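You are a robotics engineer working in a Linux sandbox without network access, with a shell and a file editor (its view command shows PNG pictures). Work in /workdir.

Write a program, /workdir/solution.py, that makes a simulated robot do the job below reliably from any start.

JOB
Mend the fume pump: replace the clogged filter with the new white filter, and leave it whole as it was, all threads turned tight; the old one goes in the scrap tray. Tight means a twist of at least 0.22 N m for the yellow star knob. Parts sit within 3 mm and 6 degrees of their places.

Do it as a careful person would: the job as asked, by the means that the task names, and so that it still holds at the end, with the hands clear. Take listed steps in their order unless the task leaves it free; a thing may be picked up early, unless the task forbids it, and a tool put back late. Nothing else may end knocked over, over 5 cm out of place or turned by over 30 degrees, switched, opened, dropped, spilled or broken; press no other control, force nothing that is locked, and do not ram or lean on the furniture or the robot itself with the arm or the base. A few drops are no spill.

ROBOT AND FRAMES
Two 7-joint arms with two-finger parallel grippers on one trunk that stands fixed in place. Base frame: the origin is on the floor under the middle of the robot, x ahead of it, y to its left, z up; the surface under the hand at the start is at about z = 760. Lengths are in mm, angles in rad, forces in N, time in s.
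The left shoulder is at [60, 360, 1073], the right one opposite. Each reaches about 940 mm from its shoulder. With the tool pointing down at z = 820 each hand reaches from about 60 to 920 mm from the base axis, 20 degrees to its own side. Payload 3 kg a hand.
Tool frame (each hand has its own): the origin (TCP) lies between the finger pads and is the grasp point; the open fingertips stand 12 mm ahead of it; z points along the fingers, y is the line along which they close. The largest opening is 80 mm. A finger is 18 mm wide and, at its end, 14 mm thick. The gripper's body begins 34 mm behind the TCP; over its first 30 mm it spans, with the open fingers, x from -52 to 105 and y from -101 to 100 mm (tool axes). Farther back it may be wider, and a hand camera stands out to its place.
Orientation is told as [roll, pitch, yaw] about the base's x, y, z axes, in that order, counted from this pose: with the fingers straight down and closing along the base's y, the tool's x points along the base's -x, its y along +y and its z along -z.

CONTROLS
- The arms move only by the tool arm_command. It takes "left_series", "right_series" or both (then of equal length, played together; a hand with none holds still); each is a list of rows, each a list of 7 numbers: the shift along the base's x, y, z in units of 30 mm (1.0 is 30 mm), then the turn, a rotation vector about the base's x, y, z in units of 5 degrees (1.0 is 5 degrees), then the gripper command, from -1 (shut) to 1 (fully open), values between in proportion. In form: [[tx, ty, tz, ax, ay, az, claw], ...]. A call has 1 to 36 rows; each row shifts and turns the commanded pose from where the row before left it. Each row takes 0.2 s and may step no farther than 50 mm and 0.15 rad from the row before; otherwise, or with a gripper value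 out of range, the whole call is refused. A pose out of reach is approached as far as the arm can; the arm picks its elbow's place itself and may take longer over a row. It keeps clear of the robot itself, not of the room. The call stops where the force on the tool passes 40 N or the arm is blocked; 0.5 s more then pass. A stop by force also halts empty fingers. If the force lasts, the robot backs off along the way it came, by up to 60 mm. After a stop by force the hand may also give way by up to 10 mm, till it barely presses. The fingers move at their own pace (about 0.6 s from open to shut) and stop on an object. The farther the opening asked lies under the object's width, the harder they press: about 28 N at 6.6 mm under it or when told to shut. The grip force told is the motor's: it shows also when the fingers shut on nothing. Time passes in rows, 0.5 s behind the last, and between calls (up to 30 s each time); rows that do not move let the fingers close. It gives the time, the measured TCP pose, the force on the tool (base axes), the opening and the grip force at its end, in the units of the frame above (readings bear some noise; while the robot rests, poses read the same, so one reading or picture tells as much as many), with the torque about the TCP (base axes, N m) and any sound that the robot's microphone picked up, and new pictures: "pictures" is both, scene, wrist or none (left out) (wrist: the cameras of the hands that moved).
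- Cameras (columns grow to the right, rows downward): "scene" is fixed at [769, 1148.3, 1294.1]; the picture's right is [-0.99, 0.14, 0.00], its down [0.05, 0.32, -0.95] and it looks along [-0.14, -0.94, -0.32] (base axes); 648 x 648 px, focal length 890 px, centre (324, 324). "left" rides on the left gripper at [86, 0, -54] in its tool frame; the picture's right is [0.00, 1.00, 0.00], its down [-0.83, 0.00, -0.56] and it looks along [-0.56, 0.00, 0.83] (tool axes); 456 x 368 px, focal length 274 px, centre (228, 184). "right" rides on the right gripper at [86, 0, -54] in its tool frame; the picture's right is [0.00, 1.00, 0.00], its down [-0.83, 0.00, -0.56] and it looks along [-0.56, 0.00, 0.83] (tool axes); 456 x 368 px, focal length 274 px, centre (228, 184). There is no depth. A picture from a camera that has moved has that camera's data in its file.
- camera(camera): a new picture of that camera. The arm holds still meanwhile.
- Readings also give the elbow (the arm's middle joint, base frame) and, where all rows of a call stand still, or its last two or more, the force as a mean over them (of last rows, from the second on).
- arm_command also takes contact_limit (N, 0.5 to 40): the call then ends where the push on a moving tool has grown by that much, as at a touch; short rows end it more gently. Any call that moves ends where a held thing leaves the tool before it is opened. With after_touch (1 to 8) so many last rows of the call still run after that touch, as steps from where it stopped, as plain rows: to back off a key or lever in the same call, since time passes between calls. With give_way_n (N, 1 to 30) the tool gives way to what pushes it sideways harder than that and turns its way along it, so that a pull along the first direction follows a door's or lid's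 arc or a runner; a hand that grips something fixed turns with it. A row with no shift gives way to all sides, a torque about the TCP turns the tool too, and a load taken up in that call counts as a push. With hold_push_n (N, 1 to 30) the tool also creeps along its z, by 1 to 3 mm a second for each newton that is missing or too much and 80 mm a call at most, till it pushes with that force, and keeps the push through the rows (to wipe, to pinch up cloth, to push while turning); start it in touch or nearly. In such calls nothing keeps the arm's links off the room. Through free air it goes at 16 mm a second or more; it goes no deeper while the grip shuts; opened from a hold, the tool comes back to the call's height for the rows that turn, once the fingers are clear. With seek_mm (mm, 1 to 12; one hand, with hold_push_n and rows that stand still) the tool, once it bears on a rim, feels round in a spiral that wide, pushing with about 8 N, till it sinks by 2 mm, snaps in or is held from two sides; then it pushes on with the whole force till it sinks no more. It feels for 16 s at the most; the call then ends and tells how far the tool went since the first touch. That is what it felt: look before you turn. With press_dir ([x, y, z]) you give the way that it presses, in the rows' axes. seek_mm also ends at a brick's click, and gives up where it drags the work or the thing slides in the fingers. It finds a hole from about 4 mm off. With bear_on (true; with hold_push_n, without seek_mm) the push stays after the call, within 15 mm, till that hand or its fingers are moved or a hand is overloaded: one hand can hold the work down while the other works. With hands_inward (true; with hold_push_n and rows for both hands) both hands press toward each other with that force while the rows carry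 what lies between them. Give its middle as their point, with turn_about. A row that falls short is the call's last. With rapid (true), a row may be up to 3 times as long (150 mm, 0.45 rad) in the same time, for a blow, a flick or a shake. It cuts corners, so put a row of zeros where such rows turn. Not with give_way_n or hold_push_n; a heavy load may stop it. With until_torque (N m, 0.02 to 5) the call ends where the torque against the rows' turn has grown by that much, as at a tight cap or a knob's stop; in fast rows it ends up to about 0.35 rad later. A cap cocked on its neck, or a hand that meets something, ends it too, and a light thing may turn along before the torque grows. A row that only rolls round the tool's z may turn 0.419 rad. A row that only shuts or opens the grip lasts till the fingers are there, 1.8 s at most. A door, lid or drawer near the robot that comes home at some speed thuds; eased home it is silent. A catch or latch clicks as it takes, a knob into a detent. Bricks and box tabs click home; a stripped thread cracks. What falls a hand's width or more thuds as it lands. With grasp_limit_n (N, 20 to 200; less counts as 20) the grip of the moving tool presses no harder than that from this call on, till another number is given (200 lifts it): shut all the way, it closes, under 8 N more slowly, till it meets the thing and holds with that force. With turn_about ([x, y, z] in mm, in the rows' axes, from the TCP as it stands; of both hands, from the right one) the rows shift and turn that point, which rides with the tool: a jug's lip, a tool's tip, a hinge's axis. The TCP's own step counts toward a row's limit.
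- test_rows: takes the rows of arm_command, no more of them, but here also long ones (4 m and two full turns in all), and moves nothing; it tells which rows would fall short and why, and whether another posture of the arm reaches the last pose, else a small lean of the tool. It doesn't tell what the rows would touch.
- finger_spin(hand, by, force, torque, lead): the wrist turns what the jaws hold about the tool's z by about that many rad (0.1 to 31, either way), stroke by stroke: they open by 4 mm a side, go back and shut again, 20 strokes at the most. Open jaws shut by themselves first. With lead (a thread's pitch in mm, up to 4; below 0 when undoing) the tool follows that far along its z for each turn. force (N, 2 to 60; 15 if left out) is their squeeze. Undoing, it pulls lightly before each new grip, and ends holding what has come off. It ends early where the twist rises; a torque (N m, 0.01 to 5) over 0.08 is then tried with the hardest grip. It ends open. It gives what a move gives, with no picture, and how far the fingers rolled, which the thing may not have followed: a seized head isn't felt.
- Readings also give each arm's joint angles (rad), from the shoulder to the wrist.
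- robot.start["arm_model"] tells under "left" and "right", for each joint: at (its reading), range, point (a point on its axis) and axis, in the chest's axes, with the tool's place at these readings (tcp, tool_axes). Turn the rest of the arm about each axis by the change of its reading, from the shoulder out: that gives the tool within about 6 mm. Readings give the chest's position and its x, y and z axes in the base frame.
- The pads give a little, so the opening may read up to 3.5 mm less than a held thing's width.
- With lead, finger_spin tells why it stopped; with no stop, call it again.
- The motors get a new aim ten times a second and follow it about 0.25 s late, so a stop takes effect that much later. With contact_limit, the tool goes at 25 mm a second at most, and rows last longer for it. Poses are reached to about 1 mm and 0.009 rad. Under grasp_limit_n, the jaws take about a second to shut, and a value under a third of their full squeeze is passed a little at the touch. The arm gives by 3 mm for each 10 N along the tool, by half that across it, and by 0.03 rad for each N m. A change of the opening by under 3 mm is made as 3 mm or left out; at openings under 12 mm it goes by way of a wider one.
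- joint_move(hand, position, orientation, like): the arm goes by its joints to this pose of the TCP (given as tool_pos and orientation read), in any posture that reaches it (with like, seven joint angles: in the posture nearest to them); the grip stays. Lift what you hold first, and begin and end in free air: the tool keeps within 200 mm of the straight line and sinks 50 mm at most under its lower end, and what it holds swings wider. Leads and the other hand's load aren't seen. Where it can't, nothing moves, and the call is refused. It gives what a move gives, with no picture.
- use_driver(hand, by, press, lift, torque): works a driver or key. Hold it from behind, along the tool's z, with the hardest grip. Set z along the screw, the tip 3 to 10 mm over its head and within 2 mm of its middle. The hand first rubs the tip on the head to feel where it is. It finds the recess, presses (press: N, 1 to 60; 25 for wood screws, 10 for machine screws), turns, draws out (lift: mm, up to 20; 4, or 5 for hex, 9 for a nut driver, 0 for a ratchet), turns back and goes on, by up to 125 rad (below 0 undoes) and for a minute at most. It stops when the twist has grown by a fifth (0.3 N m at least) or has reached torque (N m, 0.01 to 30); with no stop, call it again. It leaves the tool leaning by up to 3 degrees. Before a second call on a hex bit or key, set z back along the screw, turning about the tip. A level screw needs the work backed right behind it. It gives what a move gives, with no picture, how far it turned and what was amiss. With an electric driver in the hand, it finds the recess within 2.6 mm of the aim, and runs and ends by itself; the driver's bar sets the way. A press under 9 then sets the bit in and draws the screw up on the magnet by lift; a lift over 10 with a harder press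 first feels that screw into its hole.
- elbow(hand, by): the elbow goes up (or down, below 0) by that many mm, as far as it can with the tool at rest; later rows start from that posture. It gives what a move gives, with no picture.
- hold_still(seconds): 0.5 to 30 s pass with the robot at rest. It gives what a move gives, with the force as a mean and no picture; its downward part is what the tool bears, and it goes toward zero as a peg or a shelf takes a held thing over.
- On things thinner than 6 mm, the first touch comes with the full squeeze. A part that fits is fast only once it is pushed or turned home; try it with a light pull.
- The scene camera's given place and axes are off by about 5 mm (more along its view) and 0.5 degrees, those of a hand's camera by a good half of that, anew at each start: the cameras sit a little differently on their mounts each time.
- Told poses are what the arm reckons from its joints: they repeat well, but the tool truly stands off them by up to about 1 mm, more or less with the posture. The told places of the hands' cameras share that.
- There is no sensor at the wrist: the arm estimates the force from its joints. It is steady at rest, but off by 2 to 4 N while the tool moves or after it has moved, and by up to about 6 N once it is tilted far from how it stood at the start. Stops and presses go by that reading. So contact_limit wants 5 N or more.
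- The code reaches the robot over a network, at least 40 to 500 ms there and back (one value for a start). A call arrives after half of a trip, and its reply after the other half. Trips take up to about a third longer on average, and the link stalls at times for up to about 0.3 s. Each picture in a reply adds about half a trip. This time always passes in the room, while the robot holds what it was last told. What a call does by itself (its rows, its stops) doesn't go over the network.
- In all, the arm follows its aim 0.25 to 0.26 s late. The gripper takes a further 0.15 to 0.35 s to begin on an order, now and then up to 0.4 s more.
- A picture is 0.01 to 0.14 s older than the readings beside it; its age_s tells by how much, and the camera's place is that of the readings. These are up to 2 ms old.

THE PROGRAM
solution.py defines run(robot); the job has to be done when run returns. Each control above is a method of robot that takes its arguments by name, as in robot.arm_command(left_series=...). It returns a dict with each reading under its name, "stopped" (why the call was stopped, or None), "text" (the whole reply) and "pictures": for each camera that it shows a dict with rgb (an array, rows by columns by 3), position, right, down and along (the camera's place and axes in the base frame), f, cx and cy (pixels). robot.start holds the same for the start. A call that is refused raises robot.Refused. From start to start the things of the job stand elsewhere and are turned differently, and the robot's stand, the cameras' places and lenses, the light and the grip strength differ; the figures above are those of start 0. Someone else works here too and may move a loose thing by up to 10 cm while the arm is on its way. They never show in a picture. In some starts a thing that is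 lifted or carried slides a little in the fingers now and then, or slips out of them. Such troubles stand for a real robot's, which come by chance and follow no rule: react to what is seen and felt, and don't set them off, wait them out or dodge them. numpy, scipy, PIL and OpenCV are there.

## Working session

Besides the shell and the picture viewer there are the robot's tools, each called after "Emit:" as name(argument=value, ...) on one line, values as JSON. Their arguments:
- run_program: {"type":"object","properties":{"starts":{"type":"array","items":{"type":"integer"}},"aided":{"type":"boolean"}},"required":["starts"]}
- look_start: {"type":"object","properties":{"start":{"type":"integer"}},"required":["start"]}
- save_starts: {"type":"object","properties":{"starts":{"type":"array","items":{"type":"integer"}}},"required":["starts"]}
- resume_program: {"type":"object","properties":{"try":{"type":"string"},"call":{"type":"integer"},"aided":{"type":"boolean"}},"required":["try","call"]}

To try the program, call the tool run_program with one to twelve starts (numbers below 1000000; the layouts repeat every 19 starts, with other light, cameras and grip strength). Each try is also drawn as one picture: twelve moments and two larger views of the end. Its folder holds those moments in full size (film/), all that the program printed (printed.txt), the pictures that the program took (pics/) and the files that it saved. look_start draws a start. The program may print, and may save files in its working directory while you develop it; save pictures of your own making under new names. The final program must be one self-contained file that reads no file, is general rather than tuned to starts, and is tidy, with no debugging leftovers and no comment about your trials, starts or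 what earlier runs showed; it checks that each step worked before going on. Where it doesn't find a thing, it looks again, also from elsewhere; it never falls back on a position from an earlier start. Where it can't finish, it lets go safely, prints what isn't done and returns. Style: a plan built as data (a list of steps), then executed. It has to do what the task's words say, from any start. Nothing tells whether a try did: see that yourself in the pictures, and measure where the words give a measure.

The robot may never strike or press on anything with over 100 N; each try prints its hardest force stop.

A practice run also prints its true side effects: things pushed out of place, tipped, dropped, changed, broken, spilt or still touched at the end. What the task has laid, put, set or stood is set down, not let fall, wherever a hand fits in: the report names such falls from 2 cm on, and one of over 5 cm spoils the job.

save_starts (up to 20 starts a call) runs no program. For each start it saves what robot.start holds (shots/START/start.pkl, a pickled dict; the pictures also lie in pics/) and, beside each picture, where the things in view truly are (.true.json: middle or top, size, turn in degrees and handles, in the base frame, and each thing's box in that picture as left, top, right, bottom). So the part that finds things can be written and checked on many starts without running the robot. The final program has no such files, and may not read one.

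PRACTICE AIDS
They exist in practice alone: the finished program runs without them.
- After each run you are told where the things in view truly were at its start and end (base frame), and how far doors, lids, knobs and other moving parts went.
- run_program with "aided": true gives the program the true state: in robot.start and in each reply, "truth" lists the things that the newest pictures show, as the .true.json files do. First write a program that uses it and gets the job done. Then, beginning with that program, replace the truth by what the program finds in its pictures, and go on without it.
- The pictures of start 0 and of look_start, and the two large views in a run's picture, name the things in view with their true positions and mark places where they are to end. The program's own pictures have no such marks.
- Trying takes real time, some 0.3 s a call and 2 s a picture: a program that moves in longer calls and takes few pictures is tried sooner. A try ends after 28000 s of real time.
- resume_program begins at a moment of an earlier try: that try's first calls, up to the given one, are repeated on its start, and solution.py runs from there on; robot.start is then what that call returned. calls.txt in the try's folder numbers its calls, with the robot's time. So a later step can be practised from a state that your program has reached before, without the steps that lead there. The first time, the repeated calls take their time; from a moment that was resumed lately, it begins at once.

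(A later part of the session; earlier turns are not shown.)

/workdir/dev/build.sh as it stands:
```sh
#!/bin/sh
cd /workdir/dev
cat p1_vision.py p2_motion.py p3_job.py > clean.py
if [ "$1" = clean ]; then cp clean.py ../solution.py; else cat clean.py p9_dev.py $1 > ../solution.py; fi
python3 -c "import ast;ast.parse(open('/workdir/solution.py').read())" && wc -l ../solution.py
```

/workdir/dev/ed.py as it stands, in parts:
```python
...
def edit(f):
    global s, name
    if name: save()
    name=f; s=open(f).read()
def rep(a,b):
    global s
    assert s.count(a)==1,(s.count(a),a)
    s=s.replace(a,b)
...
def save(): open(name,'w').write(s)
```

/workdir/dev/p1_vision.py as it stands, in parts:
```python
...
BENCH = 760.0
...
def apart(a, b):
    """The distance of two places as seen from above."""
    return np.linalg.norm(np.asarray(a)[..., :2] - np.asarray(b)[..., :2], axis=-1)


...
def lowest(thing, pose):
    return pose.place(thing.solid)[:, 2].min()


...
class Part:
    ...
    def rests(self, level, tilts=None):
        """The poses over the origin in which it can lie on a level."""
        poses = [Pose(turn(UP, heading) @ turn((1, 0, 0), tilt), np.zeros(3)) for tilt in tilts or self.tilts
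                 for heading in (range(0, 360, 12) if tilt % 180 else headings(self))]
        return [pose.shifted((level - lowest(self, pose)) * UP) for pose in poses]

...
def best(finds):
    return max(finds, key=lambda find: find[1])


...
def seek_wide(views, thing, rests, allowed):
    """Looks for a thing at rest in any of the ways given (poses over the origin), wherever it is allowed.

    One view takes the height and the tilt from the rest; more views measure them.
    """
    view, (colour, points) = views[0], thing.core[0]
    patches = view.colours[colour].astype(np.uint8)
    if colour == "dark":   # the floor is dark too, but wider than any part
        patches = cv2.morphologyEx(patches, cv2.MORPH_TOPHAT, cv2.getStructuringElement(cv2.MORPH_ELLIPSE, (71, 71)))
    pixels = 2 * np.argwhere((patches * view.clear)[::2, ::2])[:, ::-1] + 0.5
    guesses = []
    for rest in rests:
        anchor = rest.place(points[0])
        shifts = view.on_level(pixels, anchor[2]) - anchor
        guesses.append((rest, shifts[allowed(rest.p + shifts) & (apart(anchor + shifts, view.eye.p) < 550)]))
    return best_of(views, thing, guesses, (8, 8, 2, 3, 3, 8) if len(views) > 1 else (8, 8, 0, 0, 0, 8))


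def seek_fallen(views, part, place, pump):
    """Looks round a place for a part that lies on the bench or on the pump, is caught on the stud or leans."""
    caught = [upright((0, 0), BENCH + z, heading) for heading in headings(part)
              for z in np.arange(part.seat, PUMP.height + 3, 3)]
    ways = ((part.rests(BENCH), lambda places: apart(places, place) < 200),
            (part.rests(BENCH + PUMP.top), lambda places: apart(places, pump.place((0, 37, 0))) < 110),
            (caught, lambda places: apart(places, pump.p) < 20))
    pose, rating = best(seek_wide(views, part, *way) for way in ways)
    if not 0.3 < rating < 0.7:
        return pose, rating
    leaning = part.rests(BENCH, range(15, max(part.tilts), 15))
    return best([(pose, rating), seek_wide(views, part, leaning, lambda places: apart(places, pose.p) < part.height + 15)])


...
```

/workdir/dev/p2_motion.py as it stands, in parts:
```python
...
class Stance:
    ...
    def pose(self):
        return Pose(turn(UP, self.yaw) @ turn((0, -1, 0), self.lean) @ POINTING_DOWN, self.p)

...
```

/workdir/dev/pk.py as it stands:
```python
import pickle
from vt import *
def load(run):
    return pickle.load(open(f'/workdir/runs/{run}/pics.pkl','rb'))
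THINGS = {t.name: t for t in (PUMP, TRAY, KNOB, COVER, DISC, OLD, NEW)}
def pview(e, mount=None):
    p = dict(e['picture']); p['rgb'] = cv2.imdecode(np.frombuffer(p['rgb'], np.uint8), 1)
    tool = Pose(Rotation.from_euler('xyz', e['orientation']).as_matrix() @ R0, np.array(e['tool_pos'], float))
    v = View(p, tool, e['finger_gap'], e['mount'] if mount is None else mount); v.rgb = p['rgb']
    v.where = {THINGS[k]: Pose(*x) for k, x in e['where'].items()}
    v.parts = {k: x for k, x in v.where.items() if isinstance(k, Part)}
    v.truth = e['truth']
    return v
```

```bash
cd /workdir/dev; sed -n 1,330p p3_job.py
```

```text
# ---------------------------------------------------------------- the job

SEEN, FOUND = 0.45, 0.58     # ratings that count where a thing is expected, and anywhere else
HOVER = 45.0                 # height over a grip from which the last look is taken
SURVEY_HEIGHT = 1090.0
LOOKOUTS = grid((660, 480, 860), (-80, 250, -420), (BENCH,))
ROUND_ABOUT = np.array([(0, 0, 0), (0, -160, 0), (0, 160, 0), (130, 0, 0), (0, -340, 0)])
ANY_LEAN = (0, 15, -15, 22, 30, -30, -40, -48)
THREAD = 2200.0              # about as far as the knob turns from the start of its thread till it is home
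LAST_STRETCH = 500.0         # so far from home the knob is turned on in short steps
TIGHT = 0.38                 # twist to turn the knob to: well over what is asked, as the readings are noisy


class Gauge:
    """Judges the twist on the knob from the noisy readings at the ends of the strokes."""

    def __init__(self):
        self.readings = [0.0]
        self.stops = 0         # strokes in a row that the robot has stopped; their readings tell nothing

    def read(self, arm):
        self.stops = self.stops + 1 if arm.stopped else 0
        if not arm.stopped:
            self.readings.append(arm.read("ft_torque")[2])

    def mean(self, count):
        """The mean of the last readings, over that of the knob running free."""
        return np.sum(self.readings[-count:]) / count - np.clip(np.median(self.readings), 0, 0.15)

    @property
    def rising(self):
        return self.stops > 0 or max(self.mean(1), self.mean(2), self.mean(3)) > 0.13

    @property
    def tight(self):
        return self.mean(2) > TIGHT + 0.15 or self.mean(4) > TIGHT or self.mean(8) > TIGHT - 0.07


class Job:
    def __init__(self, robot):
        self.arms = [Arm(robot, "right"), Arm(robot, "left")]
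        self.at_work = set(self.arms)
        self.ready = set()     # the hands whose cameras are calibrated
        self.where = {}        # the pose of each thing whose place is known and that is in no hand
        self.lost = {}         # the place where each missing part was last
        self.bench = np.empty((0, 3))   # free places on the bench: x, y and the room round them
        self.unwound = 0.0     # how far the knob is turned back from home
        self.on_thread = True
        self.failures = 0      # of the present step

    # -- what is where

    def seat(self, part):
        """The pose of a part on the stud."""
        rise = PUMP.pitch * np.clip(self.unwound, 0, THREAD) / 360 if part is KNOB else 0
        return self.where[PUMP].shifted((part.seat + rise) * UP)

    def goal(self, part):
        return self.where[TRAY].shifted(TRAY.floor * UP) if part is OLD else self.seat(part)

    def on_stud(self, place):
        return apart(place, self.where[PUMP].p) < 25 and place[2] > BENCH + PUMP.top + 2

    def seated(self, part):
        return part in self.where and self.on_stud(self.where[part].p)

    def in_tray(self, part):
        middle = self.where[TRAY].local(self.where[part].place(part.height / 2 * UP)) if part in self.where else None
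        return middle is not None and np.all(np.abs(middle) < TRAY.inside)

    def holder(self, part):
        return next((arm for arm in self.arms if arm.held is part), None)

    def parts(self, but=None):
        """The poses of all the parts whose place is known, in a hand or not."""
        poses = {thing: pose for thing, pose in self.where.items() if isinstance(thing, Part)}
        poses.update({arm.held: arm.load for arm in self.arms if arm.held})
        return {part: pose for part, pose in poses.items() if part is not but}

    def note(self, base, pose, trust=0.5):
        """Takes over a new sighting of the pump or the tray, together with the parts that it bears."""
        old = self.where[base]
        if apart(old.p, pose.p) < 2.5:
            pose = upright(old.p + trust * (pose.p - old.p), BENCH, pose.heading)
        borne = filter(self.seated if base is PUMP else self.in_tray, self.parts())
        self.where.update({part: pose @ old.inverse() @ self.where[part] for part in borne})
        self.where[base] = pose

    # -- getting about

    def safe_height(self, arm, part=None):
        """The height of the tool point at which the hand and its load pass over everything."""
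        part = part or arm.held
        if part is None:
            return BENCH + KNOB.seat + KNOB.height + 30
        hang = arm.tool.p[2] - arm.foot if part is arm.held else part.grip_height
        return BENCH + PUMP.height + hang + 22

    def go_over(self, arm, goal):
        here = arm.stance
        dip = max(stance.p[2] - stance.underside[:, 2].min() for stance in (here, goal))
        z = max(self.safe_height(arm), BENCH + PUMP.height + dip + 18)
        if apart(here.p, goal.p) < 12 and abs(here.yaw - goal.yaw) < 15:
            arm.move(goal)
        else:
            arm.move(*[stance.at_least(z) for stance in (here, goal) if stance.p[2] < z - 2], goal)

    def travel(self, arm, goal):
        """Brings a hand to a stance over the top of everything, with the other hand out of the way."""
        for other in self.at_work - {arm}:
            self.go_over(other, other.home)
        self.at_work = {arm}
        self.go_over(arm, goal)

    def nearest_arms(self, place):
        """The hands in order of preference for a place; one that holds a part stays in charge."""
        return sorted(self.arms, key=lambda arm: (arm.held is None, apart(arm.shoulder, place) - 50 * arm.sense))

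    # -- looking

    def survey(self, place):
        arm = self.nearest_arms(place)[0]
        self.travel(arm, arm.watching(at_height(place, BENCH), SURVEY_HEIGHT))
        return arm.look()

    def search(self, thing, places, allowed):
        """Looks for a standing thing from above each of the places in turn, till it is found."""
        rests = [upright((0, 0), BENCH, heading) for heading in headings(thing)]
        for place in places:
            pose, rating = seek_wide([self.survey(place).past(self.parts(but=thing))], thing, rests, allowed)
            if rating > (SEEN if thing is PUMP else FOUND):
                return pose
        raise Trouble(f"the {thing.name} is nowhere to be seen")

    def look_round(self, part, place):
        """Looks at a place from two sides for a part that may lie in any way.  Gives its pose and the rating."""
        arm, views = self.nearest_arms(place)[0], []
        if arm not in self.ready:
            self.prepare(arm)
        others = {other: pose for other, pose in self.parts().items() if not self.seated(other)}
        for swing in (-35, 65):
            yaw = arm.bearing(place) + arm.sense * swing
            self.travel(arm, arm.watching(at_height(place, BENCH + 30), 1030, yaw, slant=27))
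            views.append(arm.look().past(others))
        return seek_fallen(views, part, place, self.where[PUMP])

    def locate(self, part):
        """Finds a part again if it has been moved or has fallen: where it was last, then round about."""
        if part not in self.lost:
            return
        for place in self.lost[part] + ROUND_ABOUT:
            pose, rating = self.look_round(part, place)
            if rating > SEEN and apart(pose.p, place) > 90:
                pose, rating = self.look_round(part, pose.p)
            if rating > FOUND:
                pose = upright(pose.p, pose.p[2], pose.heading) if pose.tilt < 3 else pose
                gap = lowest(part, pose) - BENCH
                self.where[part] = pose.shifted(-gap * UP) if gap < 1.5 else pose
                del self.lost[part]
                return
        raise Trouble(f"the {part.name} is nowhere to be seen")

    def look_afresh(self, part):
        self.lost[part] = self.where.pop(part).p
        self.locate(part)

    def sight_base(self, view, base):
        """Tells whether a picture shows the pump or the tray about where it was, and notes its place."""
        pose, rating = seek_near(view.past(self.parts()), base, self.where[base])
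        if rating > SEEN:
            self.note(base, pose)
        return rating > SEEN

    def find_base_again(self, base):
        last = self.where[base].p
        self.note(base, self.search(base, last + ROUND_ABOUT, lambda places: apart(places, last) < 170))

    def sight(self, arm, part):
        """Checks in a close look whether a part is about where it should be; if not, finds it again."""
        view, before = arm.look(), self.where[part]
        pump_seen = self.seated(part) and self.sight_base(view, PUMP)
        pose, rating = seek_near(view, part, self.where[part])
        if rating > SEEN - 0.12 * pump_seen:
            centred = pump_seen and part.bore < 5 and pose.tilt < 1 and apart(pose.p, self.where[PUMP].p) < 3
            self.where[part] = upright(self.where[PUMP].p, pose.p[2], pose.heading) if centred else pose
            return apart(before.p, pose.p) < 8
        if self.seated(part) and not pump_seen:
            self.find_base_again(PUMP)
        if apart(self.where[part].p, before.p) < 8:
            self.look_afresh(part)
        return False

    def sight_held(self, arm):
        """Checks how the part lies between the fingers.  Gives the picture."""
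        view = arm.look()
        pose, rating = seek_held(view, arm.held, arm.load)
        if rating > SEEN:
            arm.in_hand = arm.tool.inverse() @ pose
        return view

    def approach(self, arm, base):
        """Carries the held part up to the pump or the tray, and checks where both are."""
        for _ in range(3):
            lean = arm.carrying(arm.load.p, 0).lean
            self.travel(arm, arm.watching(self.where[base].place(base.mark), self.safe_height(arm),
                                          lean=lean, slant=max(lean, 0) + base.slant))
            if self.sight_base(self.sight_held(arm), base):
                return
            self.find_base_again(base)
        raise Trouble(f"the {base.name} does not stay in its place")

    def calibrate_hand(self, arm):
        """Learns how the hand's camera sits on its mount, from views of the pump from several sides."""
        label = self.where[PUMP].place((-5, 50, PUMP.top))
        stack = [part for part in (KNOB, COVER, DISC, OLD) if self.seated(part)]
        top = [part for part in stack[:1] if np.linalg.norm(self.where[part].p - self.seat(part).p) < 1.5]
        sightings = []
        for swing, z in ((165, 985), (15, 1010), (-60, 975), (110, 1020), (-20, 1000)):
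            yaw, lean = arm.bearing(label) + arm.sense * swing, 6 if swing < 90 else -15
            self.travel(arm, arm.watching(label, z, yaw, lean, slant=22 + lean))
            picture = arm.look()
            for thing in (PUMP, *top):
                view = picture.past(self.parts()) if thing is PUMP else picture
                pose, rating = seek_near(view, thing, self.where[thing], 18)
                if rating < SEEN - 0.06:
                    break
                sightings.append((view, thing, pose))
            if sum(thing is PUMP for _, thing, _ in sightings) == 3:
                arm.mount, pose = calibrate(sightings)
                self.note(PUMP, pose, trust=1)
                return
        self.find_base_again(PUMP)
        raise Trouble("the pump is not clearly seen from all sides")

    def prepare(self, arm):
        """Gets a hand ready for work: calibrates its camera and maps the free bench on its side of the pump."""
        self.calibrate_hand(arm)
        self.travel(arm, arm.watching(self.where[PUMP].p + (0, -100 - 300 * arm.sense, 0), SURVEY_HEIGHT))
        self.bench = np.r_[self.bench, free_bench(arm.look())]
        self.ready.add(arm)

    # -- choosing how to stand

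    def handy_yaw(self, arm, place):
        """The yaw to prefer over a place; it changes from try to try."""
        return arm.bearing(place) + arm.sense * (0, 0, 50, -40)[self.failures % 4]

    def off_the_bench(self, stance):
        """Tells whether the hand's body stays over the bench and over whatever lies about on it."""
        low = stance.underside[stance.underside[:, 2] < BENCH + 20]
        return all(point[2] > BENCH + 6 and np.any(apart(self.bench, point) < 5) for point in low)

    def first_clear(self, arm, part, stances, pose):
        """The first of the stances for a part at a pose that is in reach and clear of all things, or None."""
        on_stud, z = self.on_stud(pose.p), self.safe_height(arm, part)
        points = [there.place(thing.solid) for thing, there in self.where.items()
                  if thing is not part and not (on_stud and self.seated(thing))]
        points = np.concatenate(points if on_stud else points + [self.where[PUMP].place(PUMP.stud)])
        spread = min(part.width(pose.upside_down) + 26, 80) / 2 + 18
        fingers = ((-12, -spread, -34), (12, spread, FINGERTIP))
        return next((stance for stance in stances
                     if arm.reaches(stance, stance.at_least(z)) and self.off_the_bench(stance)
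                     and stance.clearance(points, HAND_BODY) > 7 and stance.clearance(points, fingers) > 4), None)

    def grip_stance(self, arm, part, pose, leans, yaw=None):
        """The handiest stance in which to take a part at a pose, or None.

        A part on its side is taken across its axis, the knob by its flats, and an overturned part by its foot.
        """
        def awkwardness(stance):
            in_hand = stance.pose.inverse() @ pose
            lean = righting_lean(in_hand)
            lean, wish = (wrap(180 - lean), 15) if pose.upside_down else (lean, part.leans[0])
            tilt_left = abs(lean - bearable(lean, BENCH + part.grip_height))
            return max(tilt_left - 10, 0) + 0.25 * abs(stance.lean) + 0.3 * abs(lean - wish) \
                + 80 * abs(in_hand.R[1, 2]) + 0.01 * abs(stance.yaw - yaw)

        yaw = self.handy_yaw(arm, pose.p) if yaw is None else yaw
        yaws = arm.yaws(pose.p)
        if 20 < pose.tilt < 160 or part is KNOB:
            first, period = (direction(pose.R[:, 2]), 180) if 20 < pose.tilt < 160 else (pose.heading, 60)
            yaws = np.arange(yaws[0] + (first - yaws[0]) % period, yaws[-1], period)
        point = pose.place((part.foot_grip - FINGERTIP if pose.upside_down else part.grip_height) * UP)
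        stances = [Stance(point, angle, lean).at_least(lowest(part, pose) + 16.5) for lean in leans for angle in yaws]
        stances = [stance for stance in stances if stance.clearance(pose.place(part.solid), HAND_BODY) > 3]
        return self.first_clear(arm, part, sorted(stances, key=awkwardness), pose)

    def put_stance(self, arm, place, yaw=None):
        """A stance in which the held part stands at a place, or None."""
        yaw = self.handy_yaw(arm, place) if yaw is None else yaw
        stances = (arm.carrying(place, angle) for angle in sorted(arm.yaws(place), key=lambda angle: abs(angle - yaw)))
        return self.first_clear(arm, arm.held, stances, upright(place, place[2]))

    def stroke_range(self, arm, lean):
        """The lowest and highest yaw between which a hand can turn the knob, a whole number of lobes apart."""
        place = at_height(self.where[PUMP].p, BENCH + KNOB.seat + KNOB.grip_height)
        yaws = [yaw for yaw in arm.yaws(place) if arm.reaches(Stance(place, yaw, lean))] or [0]
        return yaws[0], yaws[0] + (yaws[-1] - yaws[0] + 1) // 60 * 60

    def choose_grip(self, part, pose, goal=None):
        """The hand and stance with which to take a part at a pose (and bring it straight to a goal), or None."""
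        if goal:
            choices = [(lean,) for lean in part.leans if pose.tilt < 3]
        else:
            choices = [part.leans if self.on_stud(pose.p) else ANY_LEAN]
        for arm in self.nearest_arms((goal or pose).p):
            for leans in choices:
                stance = self.grip_stance(arm, part, pose, leans)
                if stance and (not goal or self.grip_stance(arm, part, goal, leans)
                               and (part is not KNOB or np.ptp(self.stroke_range(arm, *leans)) > 100)):
                    return arm, stance
        return None

    def parking(self, arm):
        """A place on free bench for the held part, from which it can go on to its goal."""
        part, room = arm.held, self.bench[:, 2]
        cost = apart(self.bench, self.where[PUMP].p) + 4 * np.maximum(95 - room, 0)
        cost += 100 * (arm.sense * (self.bench[:, 1] - self.where[PUMP].p[1]) > 0)
        free = (room > 55) & (arm.sense * self.bench[:, 1] < 250)
        for thing, pose in self.where.items():
            if not self.seated(thing):
                cost += 4 * np.maximum(70 + part.height + thing.height - apart(self.bench, pose.p), 0)
                free &= apart(self.bench, pose.p) > part.radius + thing.radius + 45
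        for xy in self.bench[free][np.argsort(cost[free])][::5]:
            pose = upright(xy, BENCH)
            if self.put_stance(arm, pose.p) and self.choose_grip(part, pose, self.goal(part)):
                return pose.p
        raise Trouble(f"there is no free place for the {part.name}")
```

```bash
cd /workdir/dev; sed -n 331,700p p3_job.py; cat p9_dev.py e10.py t21.py t23.py ed.py lg.sh sh.py
```

```text
    # -- taking and letting go

    def take(self, part, goal=None):
        """Closes a hand on a part, after a close look at it; gives that hand."""
        for _ in range(6):
            self.locate(part)
            pose = self.where[part]
            arm, stance = self.choose_grip(part, pose, goal) or (None, None)
            if arm is None:
                self.make_room(part)
                continue
            unready = set(self.arms if pose.upside_down else [arm]) - self.ready
            if unready:
                self.prepare(unready.pop())
                continue
            arm.opening = min(part.width(pose.upside_down) + 26, 80)
            self.travel(arm, stance.raised(HOVER))
            stance = self.sight(arm, part) and self.grip_stance(arm, part, self.where[part], [stance.lean], stance.yaw)
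            if stance:
                self.travel(arm, stance.raised(HOVER - 15))
                if not arm.feel(stance.p[2], force=8):
                    raise Trouble(f"the hand met something on its way down to the {part.name}")
                self.grip(arm, part)
                return arm
        raise Trouble(f"the {part.name} does not stay in its place")

    def make_room(self, part):
        """Sets aside a loose part that is in the way of a part that no hand can take."""
        for other, pose in sorted(self.parts(but=part).items(), key=lambda item: apart(item[1].p, self.where[part].p)):
            loose = not (self.seated(other) or self.in_tray(other))
            if self.failures and loose and apart(pose.p, self.where[part].p) < 140 and self.choose_grip(other, pose):
                return self.set_aside(other)
        raise Trouble(f"no hand can take the {part.name} as it lies")

    def grip(self, arm, part):
        arm.grip(part, self.where[part], self.where[part].upside_down)
        del self.where[part]

    def release(self, arm, place):
        """Opens the hand on a part that stands at a place."""
        self.where[arm.held] = upright(place, place[2], arm.load.heading)
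        arm.let_go()

    def leave(self, arm, z):
        """Lets go of a part that rests at height z, lifts the hand off it and checks how it stands."""
        part, tilt = arm.held, arm.load.tilt
        self.release(arm, at_height(arm.load.p, z))
        arm.move(arm.stance.raised(HOVER))
        if tilt > 10:
            self.look_afresh(part)
        else:
            self.sight(arm, part)

    def hold(self, part, goal=None):
        """Gives the hand that holds a part clear of the stud, taking the part up first if need be."""
        arm = self.holder(part) or self.take(part, goal)
        rise = BENCH + PUMP.height + 8 - arm.foot
        if self.on_stud(arm.load.p) and rise > 3 and not arm.feel(arm.tool.p[2] + rise, force=10, step=5):
            raise Trouble(f"the {part.name} does not come off the stud")
        return arm

    def turn_over(self, giver):
        """Passes a part that is held by its foot to the other hand, fingertips to fingertips.  Gives that hand."""
        part, taker = giver.held, next(arm for arm in self.arms if arm is not giver)
        offer = Stance(at_height(self.where[PUMP].p + (-60, -150, 0), 1050), 90 * giver.sense, 90)
        self.travel(giver, replace(offer, lean=0))
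        giver.move(offer)
        meet = Stance(giver.load.place(max(part.grip_height, part.foot_grip + FINGERTIP + 3) * UP), -offer.yaw, 90)
        self.at_work.add(taker)
        taker.opening = part.grip_width + 26
        taker.move(replace(meet.backed_off(140), lean=0), meet.backed_off(140), meet.backed_off(30))
        taker.play(taker.stance.towards(meet, 4), contact_limit=8)
        taker.grip(part, giver.load)
        giver.let_go()
        giver.move(offer.backed_off(60))
        self.travel(taker, replace(meet, lean=righting_lean(taker.in_hand)))
        return taker

    def line_up(self, arm, place, rise, yaw=None):
        """Holds the part upright so far over a place, however it lies in the fingers.  Gives the picture taken."""
        def go(rise, yaw):
            stance = self.put_stance(arm, place, yaw)
            if stance is None:
                raise Trouble(f"the {arm.held.name} cannot be brought to its place as it is held")
            self.travel(arm, stance.raised(rise))

        go(rise + 12, yaw)
        view = self.sight_held(arm)
        go(rise, arm.stance.yaw)
        return view

    def lower(self, arm, z, slack=0.0):
        """Lowers the held part till it rests, and tells whether its foot is then down at height z."""
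        return arm.feel(arm.tool.p[2] + z + slack - arm.foot, below=slack + 8) and bool(arm.stopped)

    def set_down(self, arm, z):
        if not self.lower(arm, z, slack=8):
            raise Trouble(f"the {arm.held.name} does not come to rest where it should")
        self.leave(arm, z)

    def put_on_stud(self, arm, yaw=None):
        """Lowers the held part over the stud until it rests on its seat."""
        self.approach(arm, PUMP)
        seat = self.seat(arm.held).p
        self.line_up(arm, seat, BENCH + PUMP.height + 10 - seat[2], yaw)
        for _ in range(3):
            if self.lower(arm, seat[2]):
                return
            if not arm.stopped:
                break
            self.sight_held(arm)
            if arm.load.p[2] > seat[2] + 2.5:
                arm.send([arm.aim] * 2, hold_push_n=8, seek_mm=4, press_dir=[0, 0, -1])
            if abs(arm.load.p[2] - seat[2]) < 2.5:
                return
        raise Trouble(f"the {arm.held.name} does not go down the stud to its seat")

    def fetch(self, part):
        """Gives the hand that holds a part for its goal.  After a failure the part is first stood on free bench."""
        if self.failures:
            self.set_aside(part)
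        return self.hold(part, self.goal(part))

    # -- turning the knob

    def knob_lean(self, arm):
        return next(lean for lean in KNOB.leans if np.ptp(self.stroke_range(arm, lean)) > 100 or lean == KNOB.leans[-1])

    def stroke(self, arm, by, **options):
        """Turns the held knob on its thread, giving way to the stud.  A long stroke also shows where that is."""
        before = arm.tool.p
        turned = arm.twist(by, give_way_n=2, **options)
        self.unwound += turned
        if abs(turned) > 100:
            self.note(PUMP, upright((before + arm.tool.p) / 2, BENCH, self.where[PUMP].heading))

    def regrip(self, arm, yaw):
        """Lets go of the knob on the stud, turns the hand by whole lobes towards a yaw and takes the knob again."""
        here, seat = arm.stance.yaw, self.seat(KNOB).p
        self.release(arm, seat)
        arm.twist(np.copysign((abs(yaw - here) + 5) // 60 * 60, yaw - here),
                  Stance(seat + KNOB.grip_height * UP, here, self.knob_lean(arm)))
        self.grip(arm, KNOB)

    def lifts_off(self, arm):
        """Pulls lightly at the knob; it stays in the raised hand if it is off its thread."""
        start = arm.stance
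        self.on_thread = not arm.feel(start.p[2] + 14, force=6, step=1.5)
        if self.on_thread:
            arm.move(start)
        else:
            self.unwound = THREAD
        return not self.on_thread

    def start_thread(self, arm):
        """Sets the held knob on the stud and turns it under a light push until its thread has caught."""
        low, high = self.stroke_range(arm, self.knob_lean(arm))
        self.put_on_stud(arm, high)
        self.stroke(arm, max(low - arm.stance.yaw, -150), rate=6, hold_push_n=4, until_torque=0.35)
        if self.lifts_off(arm):
            raise Trouble(f"the {KNOB.name} has not caught the thread")

    # -- the steps of the plan

    def find(self, thing):
        """Finds one of the things that stand about at the start."""
        if thing is PUMP:
            self.where = {PUMP: self.search(PUMP, LOOKOUTS, lambda places: places[:, 0] > 0)}
            self.where.update({part: self.seat(part) for part in (OLD, DISC, COVER, KNOB)})
            for arm in self.arms:
                arm.back = self.where[PUMP].p[0] + 180
            self.prepare(self.arms[0])
            return
        pump = self.where[PUMP].p
        sides = [pump + (0, -230, 0), pump + (0, 230, 0)][::1 if thing is NEW else -1]
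        self.where[thing] = self.search(thing, [*sides, *LOOKOUTS],
                                        lambda places: (apart(places, pump) > 70) & (apart(places, pump) < 450))

    def unscrew(self, knob):
        self.locate(knob)
        if not self.holder(knob) and not self.seated(knob):
            self.on_thread, self.unwound = False, THREAD
            return
        arm = self.holder(knob) or self.take(knob, self.seat(knob))
        low, high = self.stroke_range(arm, self.knob_lean(arm))
        for _ in range(int(2 * THREAD / max(high - low, 60))):
            self.stroke(arm, high - arm.stance.yaw)
            if self.unwound > THREAD - 200 and self.lifts_off(arm):
                return
            self.regrip(arm, low)
        raise Trouble(f"the {knob.name} does not come off its thread")

    def set_aside(self, part):
        """Stands a part upright on free bench.  One that lies on its side may need more than one go."""
        for _ in range(4):
            arm = self.hold(part)
            if arm.by_foot:
                arm = self.turn_over(arm)
            self.line_up(arm, self.parking(arm), 35)
            self.set_down(arm, BENCH)
            if self.where[part].tilt < 3:
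                return
        raise Trouble(f"the {part.name} does not stand upright")

    def discard(self, part):
        self.locate(part)
        if not self.in_tray(part):
            arm = self.fetch(part)
            self.approach(arm, TRAY)
            view = self.line_up(arm, self.goal(part).p, 40)
            if not self.sight_base(view, TRAY) or apart(arm.load.p, self.where[TRAY].p) > 8:
                raise Trouble(f"the {TRAY.name} is not under the {part.name}")
            self.set_down(arm, BENCH + TRAY.floor)
        if not self.in_tray(part):
            raise Trouble(f"the {part.name} is not in the {TRAY.name}")

    def install(self, part):
        arm = self.fetch(part)
        self.put_on_stud(arm)
        self.leave(arm, self.seat(part).p[2])
        if np.linalg.norm(self.where[part].p - self.seat(part).p) > 3 or self.where[part].tilt > 5:
            raise Trouble(f"the {part.name} does not sit in its place")

    def screw_on(self, knob):
        if not self.on_thread:
            self.start_thread(self.fetch(knob))
        arm = self.holder(knob) or self.take(knob, self.seat(knob))
        low, high = self.stroke_range(arm, self.knob_lean(arm))
        gauge = Gauge()
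        while not gauge.tight:
            if self.unwound < -THREAD / 2 or gauge.stops > 12:
                raise Trouble(f"the {knob.name} does not come tight")
            if arm.stance.yaw < low + 5:
                self.regrip(arm, high)
            step = 4 if gauge.rising else max(20, self.unwound - LAST_STRETCH)
            self.stroke(arm, -min(step, arm.stance.yaw - low), until_torque=0.35)
            gauge.read(arm)
        if self.unwound > LAST_STRETCH:
            self.unscrew(knob)
            raise Trouble(f"the {knob.name} went tight before it was home")
        self.leave(arm, self.seat(knob).p[2])

    def let_go(self, _):
        """Puts down whatever is in a hand."""
        for arm in self.arms:
            if arm.held is KNOB and self.on_thread:
                self.release(arm, self.seat(KNOB).p)
            elif arm.held and self.failures < 2:
                self.set_aside(arm.held)
            elif arm.held:
                arm.feel(BENCH)
                self.release(arm, arm.load.p)

    def withdraw(self, _):
        for arm in self.at_work:
            self.go_over(arm, arm.home)

    # -- carrying out a plan

    def recover(self):
        """Gets the empty hands clear, ready for another try."""
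        for arm in self.at_work:
            if arm.has_lost_hold():
                self.lost[arm.held], arm.held = arm.tool.p, None
            if not arm.held:
                arm.jaws(80)
                arm.move(arm.stance.at_least(self.safe_height(arm)))

    def carry_out(self, plan):
        """Takes the steps in their order, each up to five times.  Gives those that are left undone."""
        for number, step in enumerate(plan):
            for self.failures in range(5):
                try:
                    if self.failures:
                        self.recover()
                    step.action(self, step.thing)
                    break
                except Trouble as trouble:
                    print(f"Trouble with the step '{step.aim}': {trouble}.")
            else:
                return plan[number:]
        return []


Step = namedtuple("Step", "aim action thing")

PLAN = [
    Step("find the pump", Job.find, PUMP),
    Step("find the scrap tray", Job.find, TRAY),
    Step("find the new filter", Job.find, NEW),
    Step("unscrew the knob", Job.unscrew, KNOB),
    Step("set the knob aside", Job.set_aside, KNOB),
    Step("set the cover aside", Job.set_aside, COVER),
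    Step("set the clamp disc aside", Job.set_aside, DISC),
    Step("put the clogged filter in the scrap tray", Job.discard, OLD),
    Step("fit the new filter", Job.install, NEW),
    Step("put the clamp disc back", Job.install, DISC),
    Step("put the cover back", Job.install, COVER),
    Step("screw the knob on tight", Job.screw_on, KNOB),
]
RETREAT = [
    Step("put down what is held", Job.let_go, None),
    Step("take the hands away", Job.withdraw, None),
]


def run(robot):
    job = Job(robot)
    undone = job.carry_out(PLAN) + job.carry_out(RETREAT)
    print("Not done: " + "; ".join(step.aim for step in undone) + "." if undone else "The pump is mended.")


# ================================================================ development logging
import pickle, traceback, builtins, zlib, io, time as _time
_LOG, _PICS, _TRUTH, _LAST = [], [], {}, {}
np.set_printoptions(suppress=True, precision=1, linewidth=200)
def _log(*a): _LOG.append(f"[{_LAST.get('time_s', 0):.1f} #{_LAST.get('n', 0)}] " + " ".join(str(x) for x in a))
def _take(r):
    _LAST['time_s'] = r['time_s']; _LAST['n'] = _LAST.get('n', -1) + 1
    t = r.get('truth')
    if t:
        if isinstance(t, dict): t = t.get('things', t)
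        for x in t:
            if 'centre' in x: _TRUTH[x['name']] = dict(x, n=_LAST['n'])
def _true(thing):
    t = _TRUTH.get(getattr(thing, 'name', ''))
    if not t: return ''
    return f"TRUE{'' if t['n'] == _LAST['n'] else '(old)'} {t['centre']} yaw {t['yaw']} tilt {t['tilt']}"
class _Robot:
    def __init__(s, r): s.r = r; s.start = r.start; s.Refused = r.Refused; _take(r.start)
    def __getattr__(s, name):
        f = getattr(s.r, name)
        def call(**kw):
            h = kw.get('camera') or ('left' if 'left_series' in kw else 'right')
            goal = [a.aim.p for a in _LAST['job'].arms if a.side == h][0] + 30 * np.sum(kw[h + '_series'], 0)[:3]
            r = f(**kw); _take(r)
            if kw.get('pictures') == 'wrist':
                p = dict(r['pictures'][h]); p['rgb'] = cv2.imencode('.png', np.asarray(p['rgb']))[1].tobytes()
                _PICS.append(dict(n=_LAST['n'], side=h, picture=p, truth=dict(_TRUTH), mount=[a.mount for a in _LAST['job'].arms if a.side == h][0],
                                  where={k.name: (v.R, v.p.copy()) for k, v in {**_LAST['job'].where, **_LAST['job'].parts()}.items()},
                                  **{k: r[h + '_' + k] for k in ('tool_pos', 'orientation', 'finger_gap')}))
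                _log('  pic', len(_PICS) - 1, h, r[h + '_tool_pos'], 'gap', r[h + '_finger_gap'])
            else:
                opts = {k: v for k, v in kw.items() if k not in ('left_series', 'right_series', 'pictures')}
                extra = r['text'].split('chest axes')[1].split(']]')[1].strip()[:200] if 'chest axes' in r['text'] else ''
                _log('  ', h[0], len(kw.get(h + '_series', [])), opts or '', r[h + '_tool_pos'], np.degrees(r[h + '_orientation']), 'F', r[h + '_force'], 'T', r[h + '_ft_torque'][2], 'gap', r[h + '_finger_gap'], '' if opts else f"e{r[h + '_tool_pos'] - goal}", (r['stopped'] or '')[:90], extra)
            return r
        return call
def _wrap_seek(name):
    f = globals()[name]
    def g(view, thing, *a, **k):
        t = _time.process_time(); pose, r = f(view, thing, *a, **k)
        c = None if pose is None else pose.place(thing.height / 2 * UP)
        _log(name, thing.name, c, '' if pose is None else f"head {pose.heading:.0f} tilt {pose.tilt:.1f}", f"r={r:.2f} ({_time.process_time() - t:.1f}s)", _true(thing))
        return pose, r
    globals()[name] = g
_seek_wide = seek_wide
for _n in ('seek_near', 'seek_wide', 'seek_held', 'seek_fallen'): _wrap_seek(_n)
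_logged_wide = seek_wide
def seek_wide(views, *a): return (_seek_wide if len(views) > 1 else _logged_wide)(views, *a)
_calibrate = calibrate
def calibrate(s):
    m, p = _calibrate(s); _log('CAL', np.round(m, 2).tolist(), p.p, round(p.heading, 1), [t.name[0] for _, t, _ in s], _true(DISC)); return m, p
def _step(step):
    def action(job, thing):
        _LAST['job'] = job; _log('STEP', step.aim); return step.action(job, thing)
    return step._replace(action=action)
PLAN = [_step(s) for s in PLAN]
def print(*a):
    _log('PRINT', *a); builtins.print(f"[{_LAST['time_s']:.0f}]", *a)
_run = run
def run(robot):
    try: _run(_Robot(robot))
    except BaseException:
        _LOG.append(traceback.format_exc()); builtins.print(traceback.format_exc()[-600:])
    finally:
        open('log.txt', 'w').write('\n'.join(_LOG) + '\n'); pickle.dump(_PICS, open('pics.pkl', 'wb'))

# ---- practice: let each part fall once, with a tilt
_DROPS = {}
def _maybe_drop(job, arm, phase):
    part = arm.held
    rng = np.random.default_rng(int(abs(job.where[PUMP].p[0] * 1000 + job.where[PUMP].heading * 1e4)) + len(part.name))
    if part not in _DROPS: _DROPS[part] = 'on' if part in (NEW, OLD) else rng.choice(['off', 'on'])
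    if _DROPS[part] != phase or job.failures: return
    _DROPS[part] = 'done'
    place = job.where[PUMP].p + (rng.uniform(-50, 0), -rng.uniform(230, 400), 0)
    lean = rng.choice([60, 80, 100, 120])
    st = arm.within_reach(Stance(at_height(place, 985), arm.bearing(place) + arm.sense * (rng.choice([60, 75, 90]) if part in (KNOB, DISC) else rng.choice([15, 35, 55])), 0))
    if arm.side == 'left': st = Stance(at_height(job.where[PUMP].p + (-40, 400, 0), 985), -30, 0)
    job.travel(arm, st); arm.play(st.towards(replace(st, lean=lean), 40))
    low = replace(st, lean=lean)
    pts = np.concatenate([p.place(t.solid) for t, p in job.where.items()] + [job.where[PUMP].place(PUMP.stud)])
    big = np.array([(-70, -110, -260), (110, 110, 90)])
    while low.p[2] > 880 and low.raised(-10).clearance(pts, big) > 5: low = low.raised(-10)
    arm.play(arm.stance.towards(low, 30))
    arm.held = None; arm.jaws(80)
    arm.play(arm.stance.towards(replace(st, lean=lean), 30)); arm.move(st); _log('DROP', part.name, lean, low.p)
    arm.held = part; arm.jaws(0)
_parking, _approach, _locate = Job.parking, Job.approach, Job.locate
def parking(job, arm):
    _maybe_drop(job, arm, 'off'); p = _parking(job, arm); _log('PARK', arm.side, p); return p
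def approach(job, arm, base):
    _maybe_drop(job, arm, 'on'); return _approach(job, arm, base)
def locate(job, part):
    was = part in job.lost; _locate(job, part)
    if was: builtins.print(f"  [{_LAST['time_s']:.0f}] found", part.name, round(job.where[part].tilt), job.where[part].place(part.height / 2 * UP).round(), _true(part)[5:])
Job.parking, Job.approach, Job.locate = parking, approach, locate
from pk import *
import sys
cases=pickle.load(open('/workdir/tmp/cases.pkl','rb'))
cases=[(r,n,p[1:3],t) for r,n,p,t in cases]
P=load('014_start113'); cases.append(('014_start113','clamp disc',[14,15],P[14]['truth']['clamp disc']))
cases.append(('014_start113','clamp disc',[14,16],P[14]['truth']['clamp disc']))
ims=[]
for i,(run,name,pics,t) in enumerate(cases):
    if len(sys.argv)>1 and str(i) not in sys.argv[1:]: continue
    P=load(run); part=THINGS[name]; vs=[pview(P[k]) for k in pics]; c=np.array(t['centre'],float)
    others={k:x for k,x in vs[0].parts.items() if k is not part and x.p[2]<800}
    ms=[v.past(others) for v in vs]
    t0=time.time(); pose,r=seek_fallen(ms,part,c+(50,40,0),vs[0].where[PUMP]); dt=time.time()-t0
    _,r2=seek_fallen([m.past({part:pose}) for m in ms],part,c+(50,40,0),vs[0].where[PUMP]) if pose else (0,0)
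    print(i,run,name,t['tilt'],'->',None if pose is None else (round(pose.tilt),(pose.place(part.height/2*UP)-c).round(1)),f'r={r:.2f} false={r2:.2f} {dt:.1f}s',flush=True)
    for v in ms:
        im=draw(v,[(part,pose)],scale=1.6,crop=(v.project(c),80)); cv2.putText(im,f"{i}",(2,12),0,0.45,(255,0,0),1); ims.append(im)
sheet(ims,8)
from pk import *
for run,name,pics in (('016_start3','white filter',(46,47)),('016_start3','white filter',(48,49)),('016_start3','clogged filter',(34,35))):
    P=load(run); part=THINGS[name]; vs=[pview(P[k]) for k in pics]; t=P[pics[1]]['truth'][name]; c=np.array(t['centre'],float)
    ms=[v.past({k:x for k,x in v.parts.items() if k is not part and x.p[2]<800}) for v in vs]
    t0=time.time(); pose,r=seek_fallen(ms,part,c+(20,30,0),vs[0].where[PUMP])
    print(t['tilt'],round(pose.tilt),(pose.place(part.height/2*UP)-c).round(1),round(r,2),round(time.time()-t0,1))
s=name=None
def edit(f):
    global s, name
    if name: save()
    name=f; s=open(f).read()
def rep(a,b):
    global s
    assert s.count(a)==1,(s.count(a),a)
    s=s.replace(a,b)
def between(a,b,new):
    global s
    i=s.index(a); j=s.index(b,i); s=s[:i]+new+s[j:]
def save(): open(name,'w').write(s)
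#!/bin/sh
# usage: lg.sh run from to
awk -v a=$2 -v b=$3 '{t=substr($1,2)+0; if (t>=a && t<=b) print}' /workdir/runs/$1/log.txt | sed "s/{'contact_limit': \([0-9.]*\)}/cl\1/; s/the force on the tool changed by as much as was asked.*/TOUCH/; s/stopped in row \([0-9]*\) ([a-z]* hand): /row\1 /; s/the torque grew by the amount asked.*/TORQUE/; s/yellow star //; s/  */ /g; s/, /,/g" | cut -c1-${4:-170}
from pk import *
import sys
ims=[]
for a in sys.argv[2:]:
    run,t=a.split(':'); P=load(run); v=pview(P[int(t)])
    ims.append(draw(v,list(v.parts.items()) if sys.argv[1]=='d' else [],scale=1))
sheet(ims,3)
```

```bash
cd /workdir/dev; export OMP_NUM_THREADS=1; python3 - <<'E'
from ed import *
import ed
edit('p1_vision.py')
rep('''    if colour == "dark":   # the floor is dark too, but wider than any part''','''    if colour == "dark" and lowest(thing, rests[0]) < BENCH + 1:   # the floor is dark too, but wider than any part''')
save()
E
./build.sh; python3 t23.py; python3 t21.py 1 2 3
```

```text
1483 ../solution.py
50 50 [-0.8  0.6 -1.3] 0.85 22.1
50 51 [-0.6  1.6 -2. ] 0.88 15.2
0 0 [-0.5  0.1 -1.3] 0.6 19.5
1 015_start0 clear cover 180 -> (180, array([ 0.7,  0.2, -1. ])) r=0.75 false=0.67 4.3s
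2 015_start1 yellow star knob 60 -> (61, array([ 0.1,  0.8, -1.4])) r=0.82 false=0.00 1.6s
3 015_start10 yellow star knob 180 -> (179, array([-0.1,  0.8, -0.3])) r=0.86 false=0.00 2.0s
```

```bash
cd /workdir/dev; export OMP_NUM_THREADS=1; sed -e 's/_,r2=seek/p2,r2=seek/' -e "s/f'r={r:.2f} false/(None if not p2 else (round(p2.tilt),(p2.place(part.height\/2*UP)-c).round(0))),f'r={r:.2f} false/" t21.py > t24.py; python3 t24.py
```

```text
0 015_start0 yellow star knob 90 -> (85, array([ 1. ,  0.4, -1.9])) None r=0.77 false=0.00 1.7s
1 015_start0 clear cover 180 -> (180, array([ 0.7,  0.2, -1. ])) (137, array([281., -45.,   3.])) r=0.75 false=0.67 4.3s
2 015_start1 yellow star knob 60 -> (61, array([ 0.1,  0.8, -1.4])) None r=0.82 false=0.00 1.1s
3 015_start10 yellow star knob 180 -> (179, array([-0.1,  0.8, -0.3])) None r=0.86 false=0.00 2.3s
4 015_start10 clear cover 180 -> (180, array([-0.2,  0.4,  0. ])) (137, array([265.,  25.,   4.])) r=0.82 false=0.70 7.0s
5 015_start10 clamp disc 180 -> (179, array([-0.1,  0.2, -0.3])) (139, array([219.,  87.,   4.])) r=0.92 false=0.62 5.7s
6 015_start10 clogged filter 90 -> (90, array([ 0.4,  0.4, -1.2])) (58, array([214.,  75.,   7.])) r=0.85 false=0.48 3.0s
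7 015_start10 white filter 0 -> (0, array([-0. ,  0. , -0.7])) (39, array([259.,  80.,  11.])) r=0.87 false=0.56 4.7s
8 015_start11 yellow star knob 58 -> (61, array([ 1. ,  0.2, -2. ])) (89, array([ 139., -150.,    3.])) r=0.81 false=0.24 3.0s
9 015_start11 clear cover 0 -> (0, array([ 0.6, -0.4, -0.5])) (106, array([  0., 161.,   1.])) r=0.84 false=0.41 16.7s
10 015_start11 clamp disc 0 -> (1, array([ 0.1,  0.1, -1.4])) (43, array([216., -31.,  12.])) r=0.75 false=0.71 3.9s
11 015_start11 clogged filter 90 -> (90, array([ 0.4, -1.1, -0.9])) (91, array([ 67., 198.,  -1.])) r=0.85 false=0.41 3.1s
12 015_start14 yellow star knob 58 -> (59, array([-0.7,  0.4, -1. ])) (88, array([-15., 213.,   2.])) r=0.82 false=0.34 4.5s
13 015_start14 clear cover 148 -> (148, array([ 0.1,  0.4, -1.3])) (134, array([224., -26.,   0.])) r=0.79 false=0.58 9.8s
14 015_start14 clamp disc 0 -> (1, array([-0.1,  0.9, -0.7])) (164, array([ 139., -112.,    5.])) r=0.67 false=0.50 21.8s
15 015_start14 clogged filter 180 -> (1, array([-0.5,  0.6, -1.3])) (16, array([-17., -96.,   6.])) r=0.92 false=0.38 7.0s
16 015_start14 white filter 90 -> (90, array([-0.2,  0.3, -1.4])) (50, array([138., 131.,   6.])) r=0.72 false=0.49 8.8s
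17 015_start3 yellow star knob 180 -> (179, array([-1. ,  1.1, -0.5])) (3, array([ 37., 209.,  53.])) r=0.80 false=0.45 4.5s
18 015_start3 clear cover 0 -> (0, array([-0.1, -0.2, -0.3])) (128, array([121., 250.,  -0.])) r=0.84 false=0.43 26.3s
19 015_start3 clamp disc 180 -> (179, array([-0.9, -0.1, -0.7])) (120, array([180., -52.,   8.])) r=0.92 false=0.57 4.8s
20 015_start3 clogged filter 0 -> (0, array([-0.8,  0.9, -1.1])) (33, array([187., 146.,   9.])) r=0.91 false=0.56 7.6s
21 015_start3 white filter 90 -> (90, array([-1.1,  0.7, -1.9])) (47, array([247., -42.,   7.])) r=0.75 false=0.46 8.7s
22 014_start113 clamp disc 180 -> (178, array([ 0.9,  0.2, -0.7])) (134, array([ 136., -129.,    6.])) r=0.83 false=0.66 6.4s
23 014_start113 clamp disc 180 -> (179, array([ 0.3,  0.1, -1.1])) (47, array([ 145., -124.,   13.])) r=0.84 false=0.66 3.8s
```

```bash
cd /workdir/dev; export OMP_NUM_THREADS=1; sed -e 's/im=draw(v,\[(part,pose)\],scale=1.6,crop=(v.project(c),80))/im=draw(v,[(part,p2)],scale=2.4,crop=(v.project(p2.p),60))/' -e 's/sheet(ims,8)/sheet(ims,6)/' t24.py > t25.py; python3 t25.py 1 4 5 10 19 22
```

```text
1 015_start0 clear cover 180 -> (180, array([ 0.7,  0.2, -1. ])) (137, array([281., -45.,   3.])) r=0.75 false=0.67 3.4s
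4 015_start10 clear cover 180 -> (180, array([-0.2,  0.4,  0. ])) (137, array([265.,  25.,   4.])) r=0.82 false=0.70 8.7s
5 015_start10 clamp disc 180 -> (179, array([-0.1,  0.2, -0.3])) (139, array([219.,  87.,   4.])) r=0.92 false=0.62 4.6s
10 015_start11 clamp disc 0 -> (1, array([ 0.1,  0.1, -1.4])) (43, array([216., -31.,  12.])) r=0.75 false=0.71 2.1s
19 015_start3 clamp disc 180 -> (179, array([-0.9, -0.1, -0.7])) (120, array([180., -52.,   8.])) r=0.92 false=0.57 2.8s
22 014_start113 clamp disc 180 -> (178, array([ 0.9,  0.2, -0.7])) (134, array([ 136., -129.,    6.])) r=0.83 false=0.66 4.9s
```

View /workdir/tmp/z.png

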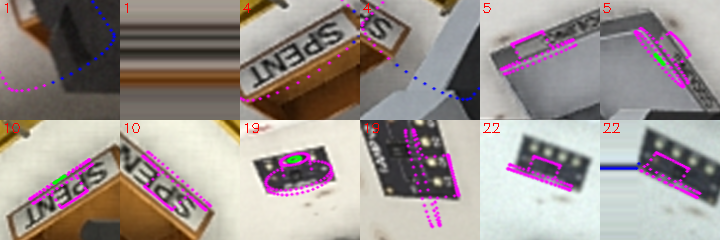

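```bash
cd /workdir/dev; export OMP_NUM_THREADS=1; python3 - <<'E'
from ed import *
edit('p1_vision.py')
rep('''    """Looks round a place for a part that lies on the bench or on the pump, is caught on the stud or leans."""''',
'''    """Looks round a place for a part that lies on the bench or on the pump, or is caught on the stud.

    It counts as leaning on something only if that fits plainly better.
    """''')
rep('''    return best([(pose, rating), seek_wide(views, part, leaning, lambda places: apart(places, pose.p) < part.height + 15)])
''','''    other, fits = seek_wide(views, part, leaning, lambda places: apart(places, pose.p) < part.height + 15)
    return best([(pose, rating), (other, fits - 0.15)])
''')
save()
E
./build.sh; python3 mock.py 0 9 10 | tail -5; ./build.sh e10.py
```

```text
1487 ../solution.py
0 [735.  20.] t=542 calls=254 pics=40 tq=0.56 fir(-54,-176)y18l30 dir(-90,-295)y8l0 cor(-55,-455)y-7l0 knr(10,-295)y7l0
The pump is mended.
9 [785.  20.] t=780 calls=314 pics=40 tq=0.64 fir(-1,-122)y60l30 dir(50,-240)y-40l15 cor(15,-410)y-2l15 knr(-45,-250)y11l15
The pump is mended.
10 [785. -80.] t=539 calls=252 pics=40 tq=0.44 fir(-93,-177)y9l30 dir(30,-155)y69l0 cor(-50,-420)y-12l0 knr(15,-260)y2l0
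1518 ../solution.py
```

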